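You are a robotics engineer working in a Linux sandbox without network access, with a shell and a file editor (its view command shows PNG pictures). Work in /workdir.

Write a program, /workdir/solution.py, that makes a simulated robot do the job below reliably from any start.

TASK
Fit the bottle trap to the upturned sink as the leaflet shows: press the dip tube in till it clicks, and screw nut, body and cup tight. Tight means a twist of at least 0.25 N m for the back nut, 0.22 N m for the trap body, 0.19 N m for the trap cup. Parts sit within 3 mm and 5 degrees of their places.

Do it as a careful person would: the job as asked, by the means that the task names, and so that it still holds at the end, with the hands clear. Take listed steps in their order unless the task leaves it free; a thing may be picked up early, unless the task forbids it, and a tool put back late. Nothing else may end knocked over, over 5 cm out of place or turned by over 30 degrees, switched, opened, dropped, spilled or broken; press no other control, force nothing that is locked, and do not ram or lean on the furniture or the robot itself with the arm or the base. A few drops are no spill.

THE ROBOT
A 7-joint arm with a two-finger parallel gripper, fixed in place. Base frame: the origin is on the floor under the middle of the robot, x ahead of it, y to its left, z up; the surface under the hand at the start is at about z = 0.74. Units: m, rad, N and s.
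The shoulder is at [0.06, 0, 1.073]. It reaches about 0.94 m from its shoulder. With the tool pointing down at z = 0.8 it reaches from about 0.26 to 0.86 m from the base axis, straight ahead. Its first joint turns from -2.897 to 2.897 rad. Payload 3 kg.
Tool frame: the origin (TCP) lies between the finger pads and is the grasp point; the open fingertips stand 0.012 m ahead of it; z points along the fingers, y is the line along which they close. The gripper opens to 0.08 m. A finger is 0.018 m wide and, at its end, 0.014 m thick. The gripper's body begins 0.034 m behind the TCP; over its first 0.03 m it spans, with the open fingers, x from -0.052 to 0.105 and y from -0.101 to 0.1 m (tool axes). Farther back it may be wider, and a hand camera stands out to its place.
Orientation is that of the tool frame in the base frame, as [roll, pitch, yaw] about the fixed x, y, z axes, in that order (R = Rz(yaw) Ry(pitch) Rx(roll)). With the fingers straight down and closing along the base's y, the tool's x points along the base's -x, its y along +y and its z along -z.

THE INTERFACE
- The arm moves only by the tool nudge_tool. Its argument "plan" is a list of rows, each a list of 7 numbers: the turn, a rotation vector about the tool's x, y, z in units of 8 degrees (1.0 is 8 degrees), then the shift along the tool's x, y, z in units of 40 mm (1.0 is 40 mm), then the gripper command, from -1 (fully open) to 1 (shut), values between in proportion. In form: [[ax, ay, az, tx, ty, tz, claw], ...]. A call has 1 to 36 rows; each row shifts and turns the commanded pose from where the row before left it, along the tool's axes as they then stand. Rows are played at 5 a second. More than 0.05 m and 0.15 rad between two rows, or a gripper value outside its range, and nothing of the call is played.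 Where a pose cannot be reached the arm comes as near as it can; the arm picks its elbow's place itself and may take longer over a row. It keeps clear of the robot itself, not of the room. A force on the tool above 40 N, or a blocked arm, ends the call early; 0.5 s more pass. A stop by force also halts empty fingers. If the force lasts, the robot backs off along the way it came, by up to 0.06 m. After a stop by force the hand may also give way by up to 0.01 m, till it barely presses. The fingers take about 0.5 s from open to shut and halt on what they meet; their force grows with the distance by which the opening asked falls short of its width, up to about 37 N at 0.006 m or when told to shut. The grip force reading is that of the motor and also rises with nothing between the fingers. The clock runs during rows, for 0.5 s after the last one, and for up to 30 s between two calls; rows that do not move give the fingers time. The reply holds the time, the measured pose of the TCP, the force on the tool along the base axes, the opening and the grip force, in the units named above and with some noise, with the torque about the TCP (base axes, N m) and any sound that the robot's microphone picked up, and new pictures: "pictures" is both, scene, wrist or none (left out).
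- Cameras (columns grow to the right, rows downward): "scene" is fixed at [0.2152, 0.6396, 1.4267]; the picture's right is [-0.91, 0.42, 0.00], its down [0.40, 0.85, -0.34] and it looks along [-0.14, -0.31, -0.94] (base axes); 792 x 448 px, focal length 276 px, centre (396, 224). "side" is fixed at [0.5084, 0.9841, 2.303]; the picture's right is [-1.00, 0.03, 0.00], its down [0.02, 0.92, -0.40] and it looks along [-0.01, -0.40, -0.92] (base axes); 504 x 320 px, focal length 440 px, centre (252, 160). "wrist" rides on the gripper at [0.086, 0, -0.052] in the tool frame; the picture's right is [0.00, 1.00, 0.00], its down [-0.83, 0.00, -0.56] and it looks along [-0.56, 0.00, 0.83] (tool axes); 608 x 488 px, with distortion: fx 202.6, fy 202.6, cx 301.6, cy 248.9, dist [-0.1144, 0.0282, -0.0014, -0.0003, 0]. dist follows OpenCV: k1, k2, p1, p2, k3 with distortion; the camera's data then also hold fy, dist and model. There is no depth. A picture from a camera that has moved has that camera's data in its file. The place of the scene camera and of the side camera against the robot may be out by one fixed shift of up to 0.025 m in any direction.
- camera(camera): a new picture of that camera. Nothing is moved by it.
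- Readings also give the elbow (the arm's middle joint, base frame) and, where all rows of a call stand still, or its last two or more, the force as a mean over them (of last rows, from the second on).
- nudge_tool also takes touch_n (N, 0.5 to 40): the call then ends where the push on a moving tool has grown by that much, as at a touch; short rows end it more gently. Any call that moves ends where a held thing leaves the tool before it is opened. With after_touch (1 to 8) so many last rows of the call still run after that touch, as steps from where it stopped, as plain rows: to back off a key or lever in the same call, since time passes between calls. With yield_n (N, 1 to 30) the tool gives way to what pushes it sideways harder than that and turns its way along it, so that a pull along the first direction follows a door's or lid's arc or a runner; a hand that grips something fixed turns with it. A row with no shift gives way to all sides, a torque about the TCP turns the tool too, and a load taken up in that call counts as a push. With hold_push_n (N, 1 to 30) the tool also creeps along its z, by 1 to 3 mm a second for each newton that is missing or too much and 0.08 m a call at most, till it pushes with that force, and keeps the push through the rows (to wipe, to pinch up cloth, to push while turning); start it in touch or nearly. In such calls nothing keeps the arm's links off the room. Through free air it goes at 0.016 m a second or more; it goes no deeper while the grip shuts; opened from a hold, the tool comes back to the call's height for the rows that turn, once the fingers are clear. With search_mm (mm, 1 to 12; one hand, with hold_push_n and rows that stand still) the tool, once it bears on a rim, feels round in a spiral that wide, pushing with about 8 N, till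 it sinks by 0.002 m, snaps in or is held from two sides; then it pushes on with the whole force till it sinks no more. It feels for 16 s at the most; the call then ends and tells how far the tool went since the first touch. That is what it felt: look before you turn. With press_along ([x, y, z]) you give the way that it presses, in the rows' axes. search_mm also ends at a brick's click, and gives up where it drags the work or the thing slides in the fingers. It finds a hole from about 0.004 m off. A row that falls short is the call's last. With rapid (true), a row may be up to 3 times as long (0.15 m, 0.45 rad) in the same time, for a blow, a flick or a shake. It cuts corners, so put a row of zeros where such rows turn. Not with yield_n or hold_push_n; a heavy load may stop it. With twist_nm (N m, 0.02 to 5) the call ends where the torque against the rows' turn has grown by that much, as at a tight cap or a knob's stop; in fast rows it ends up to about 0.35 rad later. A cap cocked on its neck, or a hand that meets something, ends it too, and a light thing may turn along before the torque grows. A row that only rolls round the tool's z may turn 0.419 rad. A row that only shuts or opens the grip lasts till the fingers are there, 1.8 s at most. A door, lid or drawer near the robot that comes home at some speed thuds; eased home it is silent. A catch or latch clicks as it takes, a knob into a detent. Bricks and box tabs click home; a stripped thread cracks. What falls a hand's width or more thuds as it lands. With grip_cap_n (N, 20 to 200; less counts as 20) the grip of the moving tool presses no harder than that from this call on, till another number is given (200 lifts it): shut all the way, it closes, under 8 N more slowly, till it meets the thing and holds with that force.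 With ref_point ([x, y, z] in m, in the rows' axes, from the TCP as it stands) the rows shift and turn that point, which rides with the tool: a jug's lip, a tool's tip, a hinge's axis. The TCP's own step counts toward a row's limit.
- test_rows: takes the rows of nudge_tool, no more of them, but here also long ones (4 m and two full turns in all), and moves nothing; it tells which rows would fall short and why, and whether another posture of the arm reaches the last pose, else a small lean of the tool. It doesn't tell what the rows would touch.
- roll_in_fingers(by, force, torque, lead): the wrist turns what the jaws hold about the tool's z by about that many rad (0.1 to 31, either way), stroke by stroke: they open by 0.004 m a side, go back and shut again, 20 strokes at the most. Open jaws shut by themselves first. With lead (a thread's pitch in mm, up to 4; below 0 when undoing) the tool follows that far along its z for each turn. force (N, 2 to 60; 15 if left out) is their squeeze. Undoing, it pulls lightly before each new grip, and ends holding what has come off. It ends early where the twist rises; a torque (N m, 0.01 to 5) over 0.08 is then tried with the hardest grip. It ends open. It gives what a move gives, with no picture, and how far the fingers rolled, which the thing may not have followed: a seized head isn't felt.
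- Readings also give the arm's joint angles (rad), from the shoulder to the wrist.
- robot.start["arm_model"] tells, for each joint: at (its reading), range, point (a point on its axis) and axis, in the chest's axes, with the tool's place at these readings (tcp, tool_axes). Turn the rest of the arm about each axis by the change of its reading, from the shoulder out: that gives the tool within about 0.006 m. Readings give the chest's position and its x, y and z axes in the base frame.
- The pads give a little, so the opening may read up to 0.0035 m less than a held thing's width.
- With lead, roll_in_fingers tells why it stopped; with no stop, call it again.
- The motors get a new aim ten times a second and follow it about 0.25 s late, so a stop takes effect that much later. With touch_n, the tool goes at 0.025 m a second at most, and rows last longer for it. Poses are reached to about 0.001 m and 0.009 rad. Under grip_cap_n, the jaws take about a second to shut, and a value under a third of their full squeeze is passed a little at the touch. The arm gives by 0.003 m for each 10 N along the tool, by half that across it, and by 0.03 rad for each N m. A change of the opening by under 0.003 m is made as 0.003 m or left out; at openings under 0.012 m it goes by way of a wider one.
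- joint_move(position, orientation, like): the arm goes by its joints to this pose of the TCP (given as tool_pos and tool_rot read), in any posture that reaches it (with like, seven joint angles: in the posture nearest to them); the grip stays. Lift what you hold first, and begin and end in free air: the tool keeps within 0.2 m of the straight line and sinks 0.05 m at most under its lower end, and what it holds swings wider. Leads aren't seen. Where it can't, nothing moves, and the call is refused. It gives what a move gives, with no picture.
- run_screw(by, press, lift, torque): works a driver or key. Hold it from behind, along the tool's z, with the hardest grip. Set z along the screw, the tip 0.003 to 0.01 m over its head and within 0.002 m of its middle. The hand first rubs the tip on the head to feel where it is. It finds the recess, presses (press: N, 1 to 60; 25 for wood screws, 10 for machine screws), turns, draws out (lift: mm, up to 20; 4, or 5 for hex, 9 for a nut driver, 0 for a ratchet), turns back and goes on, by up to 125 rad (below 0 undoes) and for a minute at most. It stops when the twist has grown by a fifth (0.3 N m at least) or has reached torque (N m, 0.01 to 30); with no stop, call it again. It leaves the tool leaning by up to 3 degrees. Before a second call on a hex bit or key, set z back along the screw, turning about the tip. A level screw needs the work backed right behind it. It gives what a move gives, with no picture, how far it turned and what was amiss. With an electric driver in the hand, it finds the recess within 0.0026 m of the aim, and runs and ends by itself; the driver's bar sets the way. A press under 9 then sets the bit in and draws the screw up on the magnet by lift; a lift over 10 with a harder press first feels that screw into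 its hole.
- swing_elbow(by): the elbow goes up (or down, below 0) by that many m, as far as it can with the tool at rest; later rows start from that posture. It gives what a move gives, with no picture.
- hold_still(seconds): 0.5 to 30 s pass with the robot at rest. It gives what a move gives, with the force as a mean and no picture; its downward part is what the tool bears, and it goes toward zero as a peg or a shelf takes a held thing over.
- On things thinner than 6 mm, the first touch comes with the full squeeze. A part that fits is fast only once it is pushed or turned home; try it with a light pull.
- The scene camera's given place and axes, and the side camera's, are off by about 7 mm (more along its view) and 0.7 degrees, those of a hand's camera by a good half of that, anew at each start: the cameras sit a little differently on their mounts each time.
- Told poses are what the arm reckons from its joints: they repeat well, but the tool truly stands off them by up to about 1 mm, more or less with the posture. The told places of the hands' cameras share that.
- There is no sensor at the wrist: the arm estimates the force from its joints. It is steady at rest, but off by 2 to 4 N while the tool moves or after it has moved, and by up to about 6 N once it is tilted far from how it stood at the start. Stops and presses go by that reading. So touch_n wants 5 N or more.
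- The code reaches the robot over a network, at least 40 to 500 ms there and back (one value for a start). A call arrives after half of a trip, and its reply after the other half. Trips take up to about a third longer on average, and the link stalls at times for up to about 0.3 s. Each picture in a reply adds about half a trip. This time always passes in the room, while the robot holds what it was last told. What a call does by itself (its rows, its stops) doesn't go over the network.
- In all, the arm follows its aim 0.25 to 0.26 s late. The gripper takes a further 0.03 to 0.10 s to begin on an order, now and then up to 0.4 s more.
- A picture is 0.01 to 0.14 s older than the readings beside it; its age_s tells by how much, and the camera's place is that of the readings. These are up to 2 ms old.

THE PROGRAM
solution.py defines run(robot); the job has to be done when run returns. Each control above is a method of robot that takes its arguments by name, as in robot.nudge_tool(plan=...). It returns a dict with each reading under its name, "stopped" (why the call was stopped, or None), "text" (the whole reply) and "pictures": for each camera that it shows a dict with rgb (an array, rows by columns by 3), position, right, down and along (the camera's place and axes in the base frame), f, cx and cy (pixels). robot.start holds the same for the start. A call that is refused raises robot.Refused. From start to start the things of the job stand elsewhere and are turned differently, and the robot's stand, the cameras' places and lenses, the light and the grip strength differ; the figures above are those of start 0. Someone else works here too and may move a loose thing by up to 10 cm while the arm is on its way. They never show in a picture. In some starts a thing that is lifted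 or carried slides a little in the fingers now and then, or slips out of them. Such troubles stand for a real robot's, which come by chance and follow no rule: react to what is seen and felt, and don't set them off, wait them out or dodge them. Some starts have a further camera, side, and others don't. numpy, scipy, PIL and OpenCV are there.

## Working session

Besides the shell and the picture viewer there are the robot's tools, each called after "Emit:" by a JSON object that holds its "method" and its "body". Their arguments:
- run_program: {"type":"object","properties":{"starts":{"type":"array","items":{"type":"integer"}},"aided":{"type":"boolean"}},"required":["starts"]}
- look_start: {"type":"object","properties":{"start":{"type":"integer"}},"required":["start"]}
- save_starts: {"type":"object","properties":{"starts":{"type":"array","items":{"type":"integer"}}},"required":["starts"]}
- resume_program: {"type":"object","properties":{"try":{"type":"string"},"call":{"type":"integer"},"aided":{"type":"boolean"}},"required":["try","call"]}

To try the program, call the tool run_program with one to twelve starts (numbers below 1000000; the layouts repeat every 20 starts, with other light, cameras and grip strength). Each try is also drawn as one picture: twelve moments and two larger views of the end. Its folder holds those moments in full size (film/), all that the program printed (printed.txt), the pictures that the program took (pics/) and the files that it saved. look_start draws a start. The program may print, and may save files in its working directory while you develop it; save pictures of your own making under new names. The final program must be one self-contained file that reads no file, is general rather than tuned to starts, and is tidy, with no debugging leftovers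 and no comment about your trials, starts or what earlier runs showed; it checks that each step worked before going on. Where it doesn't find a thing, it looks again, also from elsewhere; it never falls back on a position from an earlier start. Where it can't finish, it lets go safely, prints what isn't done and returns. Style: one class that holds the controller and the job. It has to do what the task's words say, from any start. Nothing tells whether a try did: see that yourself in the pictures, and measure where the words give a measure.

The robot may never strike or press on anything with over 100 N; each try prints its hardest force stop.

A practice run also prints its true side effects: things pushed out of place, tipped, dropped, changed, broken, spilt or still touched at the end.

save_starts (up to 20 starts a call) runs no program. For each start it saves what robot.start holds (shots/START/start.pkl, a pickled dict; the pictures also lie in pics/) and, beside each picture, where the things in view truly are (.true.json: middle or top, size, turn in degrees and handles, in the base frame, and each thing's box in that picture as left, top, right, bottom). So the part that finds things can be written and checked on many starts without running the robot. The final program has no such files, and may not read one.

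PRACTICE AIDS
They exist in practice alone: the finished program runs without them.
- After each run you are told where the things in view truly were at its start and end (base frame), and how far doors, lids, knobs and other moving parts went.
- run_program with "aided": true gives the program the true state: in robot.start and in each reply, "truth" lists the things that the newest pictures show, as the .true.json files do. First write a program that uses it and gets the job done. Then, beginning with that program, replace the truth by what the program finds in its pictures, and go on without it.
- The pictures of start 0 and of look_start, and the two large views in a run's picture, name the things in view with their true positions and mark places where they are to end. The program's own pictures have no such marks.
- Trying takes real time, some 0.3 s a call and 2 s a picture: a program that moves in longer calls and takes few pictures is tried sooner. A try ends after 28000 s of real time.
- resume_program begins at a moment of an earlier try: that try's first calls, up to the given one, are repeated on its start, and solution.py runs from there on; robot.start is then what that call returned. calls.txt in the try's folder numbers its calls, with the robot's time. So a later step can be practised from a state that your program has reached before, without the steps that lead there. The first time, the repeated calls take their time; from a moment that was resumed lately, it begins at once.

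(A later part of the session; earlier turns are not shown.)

```bash
cd /workdir; cat src/10_head.py src/20_init.py
```

```text
"""Fits the bottle trap to the upturned sink, guided by the wrist camera and by touch."""
from contextlib import suppress
from functools import lru_cache
from itertools import product
from types import SimpleNamespace

import cv2
import numpy as np
from scipy import ndimage
from scipy.spatial import ConvexHull
from scipy.spatial.transform import Rotation

MM = 0.001
DEG = np.pi / 180
X, Y, Z = np.eye(3)
TABLE = 0.74
BOARD = 0.752
REACH = 0.92

# Turned parts: closed (radius, height) outlines in mm, the way up in which they are fitted.
OUTLINES = {
    'sink': [(0, 0), (130, 0), (130, 2.6), (115.9, 3), (107.8, 47), (103.7, 59.1), (97.8, 67), (90, 74.5), (75, 80),
             (45, 84), (37, 88), (21, 88), (21, 132.8), (19.8, 134), (16.1, 134), (16.1, 90), (0, 90)],
    'seal': [(23.2, 0), (27.6, 0), (29, 1.5), (29, 3.5), (27.6, 5), (23.2, 5), (21.8, 3.5), (21.8, 1.5)],
    'washer': [(21.7, 0), (28, 0), (28, 3.5), (21.7, 3.5)],
    'nut': [(21.2, 0), (28, 0), (28, 2), (24, 2), (24, 14), (21.2, 14)],
    'gasket': [(11.5, 0), (15.5, 0), (16, 7.5), (20, 7.5), (20, 11), (11.5, 11)],
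    'body': [(21.5, 0), (26.8, 0), (27.5, 1), (27.5, 20), (26.8, 21), (22.5, 21), (22.5, 26), (26.2, 32), (26.2, 79),
             (28.3, 79), (28.3, 82.5), (22.8, 82.5), (22.8, 95), (21.9, 96), (18.7, 96), (18.7, 45), (13.7, 45),
             (13.7, 26), (10, 26), (10, 17), (21.5, 17)],
    'tube': [(10.5, 0), (11.7, 0), (12.6, 2), (12.6, 98), (10.5, 98)],
    'cup': [(23, 0), (29, 0), (29, 21), (27.2, 21), (27.2, 43.5), (25.7, 48.5), (21, 51.5), (16, 53), (0, 53), (0, 50),
            (17, 50), (23, 45)],
}
HEXAGON = [(19, 2), (25.5, 2), (25.5, 14), (19, 14)]
OUTLET = [(13, 20), (16, 20), (16, 39), (20.5, 39), (20.5, 55), (16, 55), (16, 45), (13, 45)]
OUTLET_HEIGHT = 56 * MM
PARTS = ('seal', 'washer', 'nut', 'gasket', 'body', 'tube', 'cup')
RINGS = PARTS[:4]
BOARDS = ('ring board', 'peg board')

# How far a fit may shift and turn a thing that stands on a level.
SLIDING = (0.01, 0.01, 1e-5, 1e-5, 1e-5, 1e-5)
SWIVELLING = (0.01, 0.01, 1e-5, 1e-5, 1e-5, 0.1)

# The agreement with the pictures from which a thing counts as seen, and from which there is no need to look on.
SURE = {'sink': 0.45, 'seal': 0.5, 'washer': 0.5, 'nut': 0.45, 'gasket': 0.5, 'body': 0.3, 'tube': 0.28, 'cup': 0.35}
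CLEAR = {'seal': 0.66, 'washer': 0.66, 'nut': 0.6, 'gasket': 0.66, 'body': 0.4, 'tube': 0.41, 'cup': 0.52}

# Lightness, red and blue tint of each thing (log units), how much these vary, and the radius (mm) of its patch.
LOOKS = {
    'sink': ((-1.6, 0, 0), (0.5, 0.2, 0.2), 12),
    'seal': ((-0.9, 0, 0), (0.3, 0.1, 0.1), 24),
    'washer': ((-0.35, -0.24, 0.35), (0.4, 0.15, 0.18), 24),
    'nut': ((-0.3, 0.17, -0.5), (0.6, 0.12, 0.13), 24),
    'gasket': ((-0.5, 0.75, -0.07), (0.4, 0.25, 0.15), 16),
    'body': ((0.35, -0.01, -0.02), (0.2, 0.07, 0.07), 26),
    'tube': ((-0.2, -0.04, 0.04), (0.18, 0.05, 0.045), 13),
    'cup': ((0.35, -0.01, -0.02), (0.2, 0.07, 0.07), 22),
}

# Width at the grip, opening asked to hold it, and how low on the part the fingers may reach (mm, best first).
GRIPS = {
    'seal': (8.5, 0, (-2.5, 0.8, 2.3)),
    'washer': (56, 50, (-3.5, -1.5, 0.8)),
    'nut': (51, 0, (6.5,)),
    'gasket': (40, 0, (4,)),
    'body': (45.6, 0, (85.5,)),
    'tube': (26, 0, (75,)),
    'cup': (54.6, 0, (25,)),
}

# Height of each part's bottom over the table (mm): where it meets a rim, where it has found its way, and at home.
HEIGHTS = {
    'seal': (134, 134, 88),
    'washer': (134, 98, 93),
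    'nut': (134, 106, 97),
    'gasket': (134, 132.5, 127),
    'body': (138, 130, 121),
    'tube': (217, 149, 147),
    'cup': (217, 212.5, 202.5),
}

# How far off the axis (mm), how tilted (degrees) and how high (mm) a part may be and still be on its way home.
STARTED = {'seal': (11, 60, 170), 'washer': (11, 60, 170), 'nut': (3, 8, 132), 'gasket': (8, 40, 140),
           'body': (3, 8, 136), 'tube': (4, 8, 159), 'cup': (3, 8, 215)}
SEAL_WALL = 24.5 * MM
LAID_ON = ('seal', 'gasket')
THREADED = ('nut', 'body', 'cup')
STROKE = 4 * np.pi / 3
APPROACH = 36 * MM
STILL = (np.zeros(3), np.zeros(3))

# Boxes (mm, tool frame) that hold the gripper's body and its camera.
PALM_BLOCKS = (((-23, -102, -54), (23, 102, -34)), ((-33, -104, -125), (33, 104, -54)),
               ((-53, -25, -100), (-33, 25, -44)), ((64, -23, -85), (106, 23, -34)), ((33, -12, -110), (64, 12, -60)))

# Balls that hold the wrist (tool x and z from the flange, radius) and the forearm (aside, back, radius).
WRIST_BALLS = ((0, -0.02, 0.066), (0, -0.07, 0.066), (0, -0.13, 0.07), (0.055, -0.025, 0.04), (-0.055, -0.025, 0.04))
FOREARM_BALLS = ((0, 0, 0.07), (0.045, 0, 0.07), (0.09, 0, 0.075), (0.085, 0.07, 0.065), (0.075, 0.13, 0.062),
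                 (0.04, 0.19, 0.075), (0, 0.25, 0.075))

# Height and width (mm) at which a lying part may be taken square to its axis.
ACROSS = {
    'nut': ((7, 51), (-1.5, 54)),
    'gasket': ((5.5, 40), (-4.5, 40)),
    'body': ((92.7, 45.6), (10.5, 55)),
    'tube': [(height, 26) for height in (49, 36, 62, 23, 75, 10, 88)],
    'cup': ((33, 54.6), (10.5, 58)),
}

# Slants (degrees from the part's axis) of the grasps by which a part is fitted, and of those that stand it up.
FITTING_SLANTS = {'body': (0,), 'cup': (0,), 'tube': (-63, -68, -58, -73, -53, -48)}
RING_SLANTS = (0, 10, -10, 20, -20, 30, -30)
SKEWS = (0, 20, -20, 35, -35, 50, -50)
RIGHTING_SLANTS = (58, -58, 52, -52, 64, -64, 46, -46, 40, -40, 30, -30, 20, -20, 10, -10)
SIDE_SLANTS = {'across': (90, 80, 100, 70, 110, 60, 120, 50, 130, 140), 'upturned': (180, 170, 160, 150)}

# How far (mm) a slanted grasp on one of the larger parts may stay back from its place.
SETBACKS = {'body': (0, 3, 6), 'tube': (3, 6, 8.5), 'cup': (0, 3, 6)}
DRAG_LEANS = (0, -0.12, 0.12, -0.25, 0.25, -0.5, 0.5, -0.8, 0.8, -1.1)


def unit(v):
    return v / np.maximum(np.linalg.norm(v, axis=-1, keepdims=True), 1e-12)


def turn(vector):
    return Rotation.from_rotvec(vector).as_matrix()


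def turn_of(R):
    return Rotation.from_matrix(R).as_rotvec()


def axes(z, x):
    """The rotation with the given z axis and its x axis as near as may be to x."""
    z = unit(np.asarray(z, float))
    x = unit(x - z * (z @ x))
    return np.column_stack([x, np.cross(z, x), z])


def pose(p=(0, 0, 0), R=np.eye(3)):
    T = np.eye(4)
    T[:3, :3], T[:3, 3] = R, p
    return T


def shifted(T, by):
    return pose(T[:3, 3] + by, T[:3, :3])


def place(T, points):
    return points @ T[:3, :3].T + T[:3, 3]


def local(T, points):
    return (points - T[:3, 3]) @ T[:3, :3]


def heading(angle):
    return np.array([np.cos(angle), np.sin(angle), 0.0])


def bearing(v):
    return np.arctan2(v[1], v[0])


def tilt_of(T):
    return np.arccos(np.clip(T[2, 2], -1, 1))


def level_grid(half, step):
    line = np.arange(-half, half + step / 2, step)
    return np.stack(np.broadcast_arrays(line, line[:, None], 0), -1).reshape(-1, 3)


def sample(image, uv):
    """Interpolated values of an image at an array of (column, row) places."""
    flat = uv.reshape(-1, 2).astype(np.float32)
    rows = np.resize(flat, (-(-len(flat) // 1000), 1000, 2))
    values = cv2.remap(image, rows, None, cv2.INTER_LINEAR)
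    return values.reshape((-1,) + image.shape[2:])[:len(flat)].reshape(uv.shape[:-1] + image.shape[2:])


def lathe(outline, facets=48, frame=np.eye(4)):
    """A solid turned from an outline: its edges (point, tangent, two normals), skin points and distance function."""
    corners = np.array(outline, float) * MM
    sides = np.roll(corners, -1, 0) - corners
    normals = unit(sides[:, ::-1] * [1, -1])
    pitch = 2 * np.pi / facets
    cell = 0.25 * MM if corners.max() < 0.11 else 0.5 * MM
    pad = 10 * MM
    low, high = np.array([-pad, corners[:, 1].min() - pad]), corners.max(0) + pad
    inside = np.zeros(np.ceil((high - low) / cell).astype(int)[::-1] + 1, np.uint8)
    for mirror in (1, -1):
        cv2.fillPoly(inside, [np.round((corners * [mirror, 1] - low) / cell).astype(np.int32)], 1)
    table = (ndimage.distance_transform_edt(1 - inside) - ndimage.distance_transform_edt(inside) + inside) * cell

    def spin(rz, angle):
        return np.stack(np.broadcast_arrays(rz[0] * np.cos(angle), rz[0] * np.sin(angle), rz[1]), -1)

    def distance(points):
        p = local(frame, points)
        r = np.hypot(p[..., 0], p[..., 1])
        if facets < 12:
            r = r * np.cos((np.arctan2(p[..., 1], p[..., 0]) + pitch / 2) % pitch - pitch / 2)
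        rc, zc = np.minimum(r, high[0]), np.clip(p[..., 2], low[1], high[1])
        beyond = np.hypot(r - rc, p[..., 2] - zc)
        near = table[((zc - low[1]) / cell + 0.5).astype(int), ((rc - low[0]) / cell + 0.5).astype(int)]
        return np.where(beyond > 0, np.hypot(r - rc + pad * (r > rc), np.abs(p[..., 2] - zc) + pad * (p[..., 2] != zc)),
                        near).clip(near)

    edges, skin = [], []
    seams = (np.arange(facets) + 0.5) * pitch
    for corner, side, normal, before in zip(corners, sides, normals, np.roll(normals, 1, 0)):
        if corner[0] > 0:
            count = 24 if corners[:, 0].max() < 0.015 else 48 if corner[0] < 0.1 else 144
            around = (np.arange(count) + 0.5) * 2 * np.pi / count
            facing = np.round(around / pitch) * pitch if facets < 12 else around
            edges.append(np.stack([spin((corner[0] / np.cos(around - facing), corner[1]), around),
                                   spin((1, 0), facing + np.pi / 2), spin(before, facing), spin(normal, facing)], 1))
        count = int(np.ceil(np.linalg.norm(side) / (3.5 * MM)))
        for k in range(count):
            r, z = corner + side * (k + 0.5) / count
            if r > 0:
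                points = spin((r / np.cos(pitch / 2), z), seams)
                skin.append(points)
                if abs(side[1]) > 1.9 * MM:
                    edges.append(np.stack([points, spin(unit(side), seams), spin(normal, seams - pitch / 2),
                                           spin(normal, seams + pitch / 2)], 1))
    edges = np.concatenate(edges) @ frame[:3, :3].T
    edges[:, 0] += frame[:3, 3]
    return SimpleNamespace(edges=edges, skin=place(frame, np.concatenate(skin)), distance=distance)


def block(low, high, frame=np.eye(4), spacing=8 * MM):
    """A box between two corners given in mm, described like a turned solid."""
    low, high = np.array(low) * MM, np.array(high) * MM
    centre, half = (low + high) / 2, (high - low) / 2

    def distance(points):
        q = np.abs(local(frame, points) - centre) - half
        return np.linalg.norm(np.maximum(q, 0), axis=-1) + np.minimum(q.max(-1), 0)

    edges = []
    for i in range(3):
        t, u, v = np.roll(np.eye(3), -i, 0)
        count = int(np.ceil(2 * half[i] / spacing))
        edges += [[centre + half * (t * ((2 * k + 1) / count - 1) + a * u + b * v), t, a * u, b * v]
                  for a in (-1, 1) for b in (-1, 1) for k in range(count)]
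    edges = np.array(edges) @ frame[:3, :3].T
    edges[:, 0] += frame[:3, 3]
    grid = np.stack(np.meshgrid(*[np.linspace(-1, 1, int(np.ceil(2 * h / spacing)) + 1) for h in half]), -1)
    skin = centre + half * grid[np.abs(grid).max(-1) == 1]
    return SimpleNamespace(edges=edges, skin=place(frame, skin), distance=distance)


def union(*solids):
    """Several solids as one shape, with the ball that holds it."""
    def distance(points):
        return np.min([solid.distance(points) for solid in solids], 0)

    edges = np.concatenate([solid.edges for solid in solids])
    skin = np.concatenate([solid.skin for solid in solids])
    centre = (skin.min(0) + skin.max(0)) / 2
    return SimpleNamespace(edges=edges[distance(edges[:, 0]) > -0.6 * MM], skin=skin[distance(skin) > -0.6 * MM],
                           distance=distance, centre=centre, radius=np.linalg.norm(skin - centre, axis=1).max())


def squashed(shape, across):
    """A rubber part as the fingers make it: narrower along y."""
    scale = np.array([1, across, 1])
    edges = np.concatenate([shape.edges[:, :1] * scale, unit(shape.edges[:, 1:2] * scale),
                            unit(shape.edges[:, 2:] / scale)], 1)
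    return SimpleNamespace(edges=edges, skin=shape.skin * scale, distance=lambda p: shape.distance(p / scale),
                           centre=shape.centre, radius=shape.radius)


def build_shapes():
    solids = {name: [lathe(outline)] for name, outline in OUTLINES.items()}
    solids['nut'].append(lathe(HEXAGON, facets=6))
    solids['body'].append(lathe(OUTLET, frame=pose(OUTLET_HEIGHT * Z, axes(X, Y))))
    board = block((-130, -145, 0), (130, 145, 12))
    solids['board'] = [board]
    solids['rails'] = [block((x - 4, -20, 12), (x + 4, 50, 20)) for x in (-73, -37, 37, 73)]
    solids['ring board'] = [board] + solids['rails']
    solids['peg board'] = [board, lathe([(0, 12), (9, 12), (9, 42), (0, 42)], frame=pose((-0.07, 0.11, 0)))]
    slope = pose(-96 * MM * Y, turn(-30 * DEG * X))
    props = [block((-205, 3, 10), (205, 30, 295), slope, 20 * MM),
             block((-205, 40, 0), (205, 97, 180), spacing=20 * MM)]
    for prop in props:
        prop.edges = prop.edges[:0]
    solids['leaflet'] = [block((-210, 0, 0), (210, 2, 305), slope, 15 * MM)] + props
    return {name: union(*parts) for name, parts in solids.items()}


@lru_cache(maxsize=64)
def hand_skin(opening):
    """Points on the hand in the tool frame, and the room that each needs."""
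    outline = np.array([(12, -18), (0, -10), (0, 12), (14, 12), (14, -2), (25, -18), (25, -34)])
    side = np.concatenate([np.linspace(a, b, int(np.linalg.norm(b - a) / 4) + 1, endpoint=False)
                           for a, b in zip(outline, outline[1:])]) * MM
    fingers = np.array([(x * MM, way * (opening / 2 + y), z)
                        for way in (-1, 1) for x in (-9, -4.5, 0, 4.5, 9) for y, z in side])
    return np.concatenate([fingers, PALM]), np.r_[np.zeros(len(fingers)), np.full(len(PALM), 3 * MM)]


PROBES = np.array([radius * MM * heading(2 * np.pi * k / count)
                   for radius, count in ((0, 1), (0.9, 6), (1.8, 10), (2.7, 12)) for k in range(count)])
TUBE_FLIP = pose(98 * MM * Z, turn(np.pi * Y))
PALM = np.concatenate([block(low, high, spacing=14 * MM).skin for low, high in PALM_BLOCKS])


class TrapFitter:
    """The controller (pictures, arm and hand) and the job."""

    def __init__(self, robot):
        self.robot = robot
        self.troubles = (RuntimeError, ValueError, LookupError, robot.Refused)
        self.reading = robot.start
        self.aim = self.tool                    # the commanded pose of the tool
        self.opening = self.reading['opening']  # the commanded opening
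        self.sounds = ''
        self.knocks = 0

        self.shapes = build_shapes()
        self.things = {}                        # the poses of what has been found
        self.table_edge = None                  # the straight lines that bound the table
        self.bare_wood = None                   # places on it with nothing near
        self.stacked = []                       # parts that are on the sink, at home or on their way there
        self.fast = set()                       # parts that no longer lift off
        self.done = []

        self.held = None                        # the part in the hand,
        self.load = None                        # its pose in the tool frame
        self.span = 0                           # and its width between the fingers
        self.tried = []                         # tool poses at which parts were taken
        self.dead_ends = []                     # places at which parts could not be taken
        self.chamfers = [None, None]            # how chamfered the tube's bottom and top looked

        camera = robot.start['pictures']['wrist']
        eye = pose(camera['position'], axes(camera['along'], np.array(camera['right'])))
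        self.told_mount = np.linalg.inv(self.tool) @ eye
        self.mount = self.told_mount.copy()

        arm, chest = robot.start['arm_model'], np.array(robot.start['chest position'])
        self.joint_zero = np.array(arm['at'])
        self.joint_low, self.joint_high = np.array(arm['range']).T
        self.joint_points, self.joint_axes = arm['point'] + chest, unit(np.array(arm['axis']))
        self.tool_zero = pose(arm['tcp'] + chest, Rotation.from_matrix(np.array(arm['tool_axes']).T).as_matrix())

    @property
    def tool(self):
        return pose(self.reading['tool_pos'], Rotation.from_euler('xyz', self.reading['tool_rot']).as_matrix())

    @property
    def joints(self):
        return np.array(self.reading['joint angles'])
```

```bash
cd /workdir; cat src/30_pictures.py src/40_finding.py
```

```text
    # ------------------------------------------------------------------ pictures

    def develop(self, picture):
        """A wrist picture as lightness and two tints (the grey palm being neutral), with the run of its edges."""
        level = picture['rgb'].astype(np.float32) + 12
        split = np.array([[1 / 3, 1, 0], [1 / 3, -1, -1], [1 / 3, 0, 1]], np.float32)
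        tint, plain = np.log(level) @ split, level @ split
        smooth = np.dstack([cv2.GaussianBlur(plain[..., 0], (0, 0), 0.6),
                            1.5 * cv2.GaussianBlur(plain[..., 1:], (0, 0), 1.0)])
        around = cv2.GaussianBlur(plain[..., 0], (0, 0), 10)[..., None]
        du, dv = (cv2.Scharr(smooth, -1, i, 1 - i) / 32 / around for i in (1, 0))
        power = (du * du + dv * dv).sum(-1)
        floor = max(6 * float(np.median(power)), 1e-4)
        grain = np.dstack([(du * du - dv * dv).sum(-1), 2 * (du * dv).sum(-1)]) / (power + floor)[..., None]
        palm = np.median(tint[-40:, 150:-150].reshape(-1, 3), 0)
        tint -= [np.median(tint[:-130, :, 0]), palm[1], palm[2]]
        return SimpleNamespace(tool=self.tool, opening=self.reading['opening'],
                               tint=cv2.GaussianBlur(tint, (0, 0), 0.9), warmth=level[..., 0] - level[..., 2],
                               slopes=np.dstack([du, dv]), floor=np.sqrt(floor),
                               grain=grain, haze=cv2.GaussianBlur(grain, (0, 0), 1.5),
                               lens={key: picture[key] for key in ('f', 'fy', 'cx', 'cy', 'dist')})

    def project(self, view, points):
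        p = local(view.tool @ self.mount, points)
        depth = np.maximum(p[..., 2], 1e-3)
        x, y = np.clip(p[..., 0] / depth, -9, 9), np.clip(p[..., 1] / depth, -9, 9)
        k1, k2, p1, p2, k3 = view.lens['dist']
        r2 = x * x + y * y
        gain = 1 + r2 * (k1 + r2 * (k2 + r2 * k3))
        return np.stack([view.lens['cx'] + view.lens['f'] * (x * gain + 2 * p1 * x * y + p2 * (r2 + 2 * x * x)),
                         view.lens['cy'] + view.lens['fy'] * (y * gain + p1 * (r2 + 2 * y * y) + 2 * p2 * x * y)], -1)

    def in_sight(self, view, points):
        """Which points lie within the picture and are not behind the palm or a finger."""
        uv = self.project(view, points)
        seen = (uv > 6).all(-1) & (uv < np.array(view.tint.shape[1::-1]) - 7).all(-1)
        p, eye = local(view.tool, points), self.mount[:3, 3]
        for x in (11 * MM, 0, -11 * MM):
            share = (eye[0] - x) / np.maximum(eye[0] - p[..., 0], 1e-6)
            hit = eye + (p - eye) * share[..., None]
            out, z = np.abs(hit[..., 1]) - view.opening / 2, hit[..., 2]
            finger = (z < 14 * MM) & (out > -1.5 * MM) & (out < np.interp(z, (-0.018, 0), (0.028, 0.016)))
            seen &= ~((share < 1) & (finger | (z < -26 * MM)))
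        return seen

    def gap(self, points, names, within=np.inf, floor=TABLE):
        """The distance of points from the table and from the named things, exact up to `within`."""
        gap = points[..., 2] - floor
        for name in names:
            shape, p = self.shapes[name], local(self.things[name], points)
            near = np.linalg.norm(p - shape.centre, axis=-1) < shape.radius + within
            if near.any():
                gap[near] = np.minimum(gap[near], shape.distance(p[near]))
        return gap

    def others(self, *names):
        return [name for name in self.things if name not in names]

    def unhidden(self, view, points, hiders, margin=0):
        """Which points are not behind the named things, nor within a margin of them."""
        if not hiders:
            return np.ones(len(points), bool)
        sight = unit((view.tool @ self.mount)[:3, 3] - points)
        rays = points[:, None] + sight[:, None] * np.arange(2, 100, 3)[:, None] * MM
        return self.gap(rays, hiders, margin, -1).min(1) > margin

    def contour(self, view, name, T, hiders=()):
        """The visible outline and creases of a thing at pose T.

        Returns points, tangents, whether each is outline, and how many there would be with nothing in the way.
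        """
        shape, eye = self.shapes[name], (view.tool @ self.mount)[:3, 3]
        edges = shape.edges
        sight = unit(local(T, eye) - edges[:, 0])
        first, second = (edges[:, 2] * sight).sum(1), (edges[:, 3] * sight).sum(1)
        outline = first * second < 0
        keep = outline | ((first > 0) & (second > 0) & ((edges[:, 2] * edges[:, 3]).sum(1) < 0.6))
        edges, sight, outline = edges[keep], sight[keep], outline[keep]
        reach = np.linspace(0.05, 1, 28) ** 1.7 * min(2 * shape.radius, 0.12)
        rays = (edges[:, 0] + 0.3 * MM * (edges[:, 2] + edges[:, 3]))[:, None] + sight[:, None] * reach[:, None]
        points = place(T, edges[:, 0])
        clear = shape.distance(rays).min(1) > -0.1 * MM
        margin = 3 * MM * (name == 'sink' or name in self.done)
        keep = clear & self.in_sight(view, points) & self.unhidden(view, points, hiders, margin)
        return points[keep], edges[keep, 1] @ T[:3, :3].T, outline[keep], clear.sum()

    def trace(self, view, points, tangents):
        """Where contour points fall in a picture, and the contour's normals there."""
        uv = self.project(view, points)
        along = unit(self.project(view, points + 0.1 * MM * tangents) - uv)
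        return uv, along[..., ::-1] * [1, -1]

    def agreement(self, grain, uv, normals):
        """From -1 to 1 for each contour point: how well an edge of the picture runs along it."""
        value = sample(grain, uv)
        return (value[..., 0] * (normals[..., 0] ** 2 - normals[..., 1] ** 2)
                + value[..., 1] * 2 * normals[..., 0] * normals[..., 1])

    def score(self, name, T, views, hiders=(), showing=0.75):
        """The mean agreement of a thing's contour with the pictures, less where under a given share of it shows."""
        total = seen = whole = 0
        for view in views:
            points, tangents, _, count = self.contour(view, name, T, hiders)
            seen, whole = seen + len(points), whole + count
            if len(points):
                total += self.agreement(view.grain, *self.trace(view, points, tangents)).sum()
        return total / max(seen, showing * whole, 30)

    def edge_offsets(self, view, points, tangents, spread):
        """Seeks the picture's edge across each contour point.

        Returns the way (px per m) in which the point moves across its contour, the edge's offset (px) and a weight.
        """
        uv, normals = self.trace(view, points, tangents)
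        across = unit(np.cross(points - (view.tool @ self.mount)[:3, 3], tangents))
        gain = ((self.project(view, points + 0.1 * MM * across) - uv) * normals).sum(1) / (0.1 * MM)
        steps = np.arange(-np.ceil(4 * spread) - 1, np.ceil(4 * spread) + 2) / 2
        line = uv[:, None] + normals[:, None] * steps[:, None]
        du, dv = sample(view.slopes[..., :3], line), sample(view.slopes[..., 3:], line)
        nu, nv = normals[:, 0, None, None], normals[:, 1, None, None]
        slope = np.linalg.norm(du * nu + dv * nv, axis=-1)
        clean = np.maximum(slope ** 2 - ((du * nv - dv * nu) ** 2).sum(-1), 0)
        left, mid, right = slope[:, :-2], slope[:, 1:-1], slope[:, 2:]
        strength = clean[:, 1:-1] / (mid ** 2 + 2 * view.floor ** 2) * ((mid >= left) & (mid > right))
        nearness = np.exp(-0.5 * (steps[1:-1] / spread) ** 2)
        rows, best = np.arange(len(uv)), np.argmax(strength * np.sqrt(mid) * nearness, 1)
        left, mid, right = left[rows, best], mid[rows, best], right[rows, best]
        offset = steps[1:-1][best] + np.clip(0.25 * (right - left) / (2 * mid - left - right + 1e-9), -0.25, 0.25)
        return across * gain[:, None], offset, strength[rows, best]

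    def snugness(self, name, T, views, hiders=()):
        """The share of a fitted thing's contour that lies on an edge to within a fraction of a pixel."""
        shares = [0.0]
        for view in views:
            points, tangents, _, _ = self.contour(view, name, T, hiders)
            if len(points):
                _, offset, weight = self.edge_offsets(view, points, tangents, 1.5)
                shares.extend(weight * np.exp(-0.5 * (offset / 0.4) ** 2))
        return np.mean(shares)

    def fit(self, name, T, views, leeway, hiders=(), spreads=(4, 3, 2, 1.5, 1, 1), calibrate=False):
        """Draws a thing's pose onto the pictures' edges. leeway: how far it may shift and turn along x, y, z."""
        start, centre = T, self.shapes[name].centre
        prior = 1 / np.r_[leeway, [5 * MM] * 3, [0.4 * DEG] * 3][:12 if calibrate else 6]
        for spread in spreads:
            pivot, rows, offsets, weights = place(T, centre), [], [], []
            for view in views:
                points, tangents, outline, _ = self.contour(view, name, T, hiders)
                if len(points):
                    way, offset, weight = self.edge_offsets(view, points, tangents, spread)
                    eye = view.tool @ self.mount
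                    rows.append(np.hstack([way, np.cross(points - pivot, way), -way @ eye[:3, :3],
                                           -np.cross(points - eye[:3, 3], way) @ eye[:3, :3]])[:, :len(prior)])
                    offsets.append(offset)
                    weights.append(weight * np.where(outline, 1, 0.6))
            if not rows:
                break
            rows, offsets, weights = np.concatenate(rows), np.concatenate(offsets), np.concatenate(weights)
            drift = np.linalg.inv(self.told_mount) @ self.mount
            moved = np.r_[pivot - place(start, centre), turn_of(T[:3, :3] @ start[:3, :3].T),
                          drift[:3, 3], turn_of(drift[:3, :3])][:len(prior)]
            step = np.zeros(len(prior))
            for scale in (1.5, 1, 0.7, 0.5, 0.5):
                weighted = rows.T * weights / (1 + ((offsets - rows @ step) / (scale * spread)) ** 2) ** 2
                step = np.linalg.solve(weighted @ rows + np.diag(prior ** 2), weighted @ offsets - prior ** 2 * moved)
            R = turn(step[3:6]) @ T[:3, :3]
            T = pose(pivot + step[:3] - R @ centre, R)
            if calibrate:
                self.mount = self.mount @ pose(step[6:9], turn(step[9:]))
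        return T

    # ------------------------------------------------------------------ finding things

    def chart(self, views, centre, half, height):
        """The pictures' tints laid onto a level plane around a centre, known things left out."""
        line = np.arange(-half, half, 3 * MM)
        cells = np.stack(np.broadcast_arrays(centre[0] + line, centre[1] + line[:, None], height), -1)
        total, count = np.zeros(cells.shape, np.float32), np.zeros(cells.shape[:2], np.float32)
        for view in views:
            free = np.ones(view.tint.shape[:2], np.float32)
            for name in self.others(*BOARDS):
                skin = place(self.things[name], self.shapes[name].skin[::3])
                skin = skin[local(view.tool @ self.mount, skin)[:, 2] > 0.02]
                if len(skin):
                    outline = np.clip(self.project(view, skin), -300, 900).astype(np.int32)
                    cv2.fillConvexPoly(free, cv2.convexHull(outline), 0)
            uv = self.project(view, cells)
            weight = sample(free, uv) * self.in_sight(view, cells)
            weight /= (np.linalg.norm(cells - (view.tool @ self.mount)[:3, 3], axis=-1) / 0.3) ** 6
            total += sample(view.tint, uv) * weight[..., None]
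            count += weight
        return cells, total / np.maximum(count, 1e-9)[..., None], count > 1e-9

    @staticmethod
    def likeness(name, tint):
        usual, spread, _ = LOOKS[name]
        return np.exp(-0.5 * (((tint - usual) / spread) ** 2).sum(-1))

    def patches(self, name, views, centre, half):
        """Places that have the colour of a thing, the likeliest first."""
        height = TABLE + 134 * MM if name == 'sink' else BOARD + min(self.shapes[name].centre[2], 20 * MM)
        cells, tint, seen = self.chart(views, centre, half, height)
        if name != 'sink':
            grey = np.clip(tint[..., 0] * 60 + 128, 0, 255).astype(np.uint8)
            tint[..., 0] -= (cv2.medianBlur(grey, 51) - 128.0) / 60
            seen &= self.inland(cells) > -0.01
        if name == 'tube':
            on_wood = self.gap(cells * (X + Y) + TABLE * Z, BOARDS, 0.02, -1) > 0.012
            tint[on_wood, 0] = (tint[on_wood, 0] + LOOKS[name][0][0]) / 2
        like, size = self.likeness(name, tint) * seen, LOOKS[name][2] / 3
        like = ndimage.gaussian_filter(like, 0.8 * size) - 0.7 * ndimage.gaussian_filter(like, 2.2 * size)
        peaks = (like == ndimage.maximum_filter(like, 15)) & (like > 0.02)
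        return cells[peaks][np.argsort(-like[peaks])]

    @staticmethod
    def attitudes(name):
        """The ways in which a part may be turned at rest, in groups."""
        def spun(R, count, span=2 * np.pi):
            return [turn(Z * span * k / count) @ R for k in range(count)]

        def leaning(ways, *angles):
            return [turn(heading(k * np.pi / 6) * angle * DEG) @ R for angle in angles for k in range(12) for R in ways]

        upright, flipped, lying = np.eye(3), turn(np.pi * X), turn(np.pi / 2 * X)
        if name == 'nut':
            level = [spun(R, 3, np.pi / 3) for R in (upright, flipped)]
            return [ways + leaning(ways, 20) for ways in level] + [leaning(level[0][::2], 50, 75, 102, 130)]
        if name == 'gasket':
            return [[R] + leaning([R], 22) for R in (upright, flipped)] + [leaning([upright], 50, 75, 105, 130)]
        if name == 'body':
            on_outlet = turn(np.pi / 2 * Y)
            return [spun(R, 30) + spun(R.T, 30) for R in (lying, on_outlet)] + [spun(upright, 18) + spun(flipped, 12)]
        if name == 'tube':
            return [spun(lying, 24, np.pi) + [upright], leaning([upright], 78, 60)]
        if name == 'cup':
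            return [[R] + leaning([R], 12) for R in (upright, flipped)] + [spun(lying, 18)]
        return [[upright] + leaning([upright], 15), leaning([upright], 35, 55, 75)]

    def resting(self, name, R, spot):
        """The pose of a thing that is turned by R and let down at a spot onto the table, a board or the sink."""
        shape = self.shapes[name]
        T = pose(spot * [1, 1, 0] - R @ shape.centre * [1, 1, 0], R)
        skin = place(T, shape.skin[::3])
        support = np.full(len(skin), TABLE)
        for board in BOARDS:
            support[(np.abs(local(self.things[board], skin)[:, :2]) < (0.128, 0.143)).all(1)] = BOARD
        if np.linalg.norm((spot - self.axis())[:2]) < 0.1:
            radii, heights = np.array(OUTLINES['sink'][10:2:-1]).T * MM
            support = TABLE + np.interp(np.linalg.norm((skin - self.axis())[:, :2], axis=1), radii, heights)
        return shifted(T, Z * (support - skin[:, 2]).max())

    def sweep(self, name, views, guesses, shifts, hiders=()):
        """Tries each guessed pose at all shifts and returns them at their best places, the best first."""
        found = []
        for T in guesses:
            total = np.zeros(len(shifts))
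            for view in views:
                points, tangents, _, count = self.contour(view, name, T, hiders)
                some = np.linspace(0, len(points) - 1, min(len(points), 70)).astype(int)
                if len(points) > max(0.12 * count, 10):
                    _, normals = self.trace(view, points[some], tangents[some])
                    uv = self.project(view, points[some] + shifts[:, None])
                    total += self.agreement(view.haze, uv, normals).mean(1)
            found.append((total.max(), shifted(T, shifts[total.argmax()])))
        return [T for _, T in sorted(found, key=lambda item: -item[0])]

    def colour_share(self, name, T, views, hiders=()):
        """How much of a part's visible skin has the part's tint."""
        shape, shares = self.shapes[name], [0.0]
        skin = shape.skin[::max(len(shape.skin) // 300, 1)]
        for view in views:
            sight = unit(local(T, (view.tool @ self.mount)[:3, 3]) - skin)
            rays = skin[:, None] + sight[:, None] * np.geomspace(1.5 * MM, 2 * shape.radius, 16)[:, None]
            points = place(T, skin[shape.distance(rays).min(1) > 0.5 * MM])
            points = points[self.in_sight(view, points) & self.unhidden(view, points, hiders)]
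            if len(points) > 10:
                off = (sample(view.tint, self.project(view, points)) - LOOKS[name][0]) / LOOKS[name][1]
                shares.append(np.mean(np.linalg.norm(off * [0.5, 1, 1], axis=1) < 2))
        return max(shares)

    def merit(self, name, T, views, showing=0.75):
        """How well a part at pose T explains the pictures, by edges and colour, and fits among the other things."""
        others = self.others(name, self.held)
        sunk = -self.gap(place(T, self.shapes[name].skin[::5]), others, 0).min()
        return (self.score(name, T, views, others, showing) * min(self.colour_share(name, T, views, others) / 0.6, 1)
                * np.interp(sunk, (4 * MM, 12 * MM), (1, 0.3)))

    def match(self, name, views, spot, half):
        """The best pose of a loose part near a spot, with its merit."""
        guesses = [self.things[name]] if name in self.things else []
        for group in self.attitudes(name):
            at_rest = [self.resting(name, R, spot) for R in group]
            guesses += self.sweep(name, views, at_rest, level_grid(half, 3 * MM))[:3]
        poses = [self.fit(name, T, views, [6 * MM] * 3 + [0.2] * 3, self.others(name, *BOARDS)) for T in guesses]
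        return max(((self.merit(name, T, views), T) for T in poses),
                   key=lambda item: item[0] * self.snugness(name, item[1], views, self.others(name, self.held)))

    def candidates(self, name, views, centre, half):
        """Poses that a loose part may have anywhere in a region, with their merits, the best first."""
        long, found = name in ('body', 'tube'), []
        spots = self.patches(name, views, centre, half)
        spots = spots[(self.inland(spots) > -0.02) & (self.safety(spots) > -0.08)]
        spots = [(spot, 36 if long else 18) for spot in spots[:12 if long else 5]]
        by_sink = [(self.axis() + radius * MM * heading(2 * np.pi * k / count), reach)
                   for radius, count, reach in ((62, 8, 24), (150, 12, 39)) for k in range(count)]
        for spot, reach in spots + [item for item in by_sink if np.linalg.norm((item[0] - centre)[:2]) < 0.7 * half]:
            merit, T = self.match(name, views, spot, reach * MM)
            if self.inland(place(T, self.shapes[name].centre)) > -0.02:
                found.append((merit, T))
                if merit > SURE[name] + 0.22:
                    break
        return sorted(found, key=lambda item: -item[0])

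    def seek(self, name, views, centre, half):
        return next(iter(self.candidates(name, views, centre, half)), (0, None))

    def spot_sink(self, view):
        """The sink's best pose in one picture of the table, found by its dark bore, with its score."""
        best = (0, None)
        for spot in self.patches('sink', [view], view.tool[:3, 3], 0.6)[:8]:
            T = self.sweep('sink', [view], [pose([*spot[:2], TABLE])], level_grid(15 * MM, 3 * MM))[0]
            T = self.fit('sink', T, [view], SLIDING)
            best = max(best, (self.score('sink', T, [view]), T), key=lambda item: item[0])
        return best

    def spot_furniture(self, views):
        """Finds the boards on both sides of the sink, tells them apart by the rails on one, and finds the leaflet."""
        sink, found = self.things['sink'][:3, 3], []
        row = bearing(sink) - np.pi / 2
        for shape, side in (('board', np.pi), ('board', 0), ('leaflet', np.pi / 2)):
            beside = sink + 0.33 * heading(row + side)
            guesses = [pose(beside, turn(Z * (row + yaw * DEG))) for yaw in range(-36, 37, 4)]
            poses = [self.fit(shape, T, views, SWIVELLING, ['sink'])
                     for T in self.sweep(shape, views, guesses, level_grid(0.16, 8 * MM))[:6]]
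            found.append(max(poses, key=lambda T: self.score(shape, T, views, ['sink'])))
        self.things['leaflet'] = found.pop()
        self.things.update(zip(BOARDS, sorted(found, key=lambda T: -self.score('rails', T, views, ['sink']))))

    def spot_table(self, views):
        """Finds the places that show nothing but wood, and from them and the boards the table's edge."""
        cells, tint, seen = self.chart(views, self.axis(), 0.78, TABLE)
        wood = ndimage.binary_closing(seen & (tint[..., 1] - tint[..., 2] > 0.2), iterations=2)
        self.bare_wood = cells[::4, ::4][ndimage.distance_transform_edt(wood)[::4, ::4] * 3 * MM > 0.04]
        inner = [self.bare_wood] + [place(self.things[board], level_grid(0.09, 0.18)) for board in BOARDS]
        self.table_edge = ConvexHull(np.concatenate(inner)[:, :2]).equations - [0, 0, 0.04]

    def inland(self, points):
        """How far places lie within the table's edge."""
        return -(points[..., :2] @ self.table_edge[:, :2].T + self.table_edge[:, 2]).max(-1)

    def safety(self, points):
        """How far, up to 0.2 m, a part may roll from places before it is off the table or out of reach."""
        away = np.linalg.norm((points - self.joint_points[0])[..., :2], axis=-1)
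        return np.minimum(self.inland(points), REACH - away).clip(max=0.2)
```

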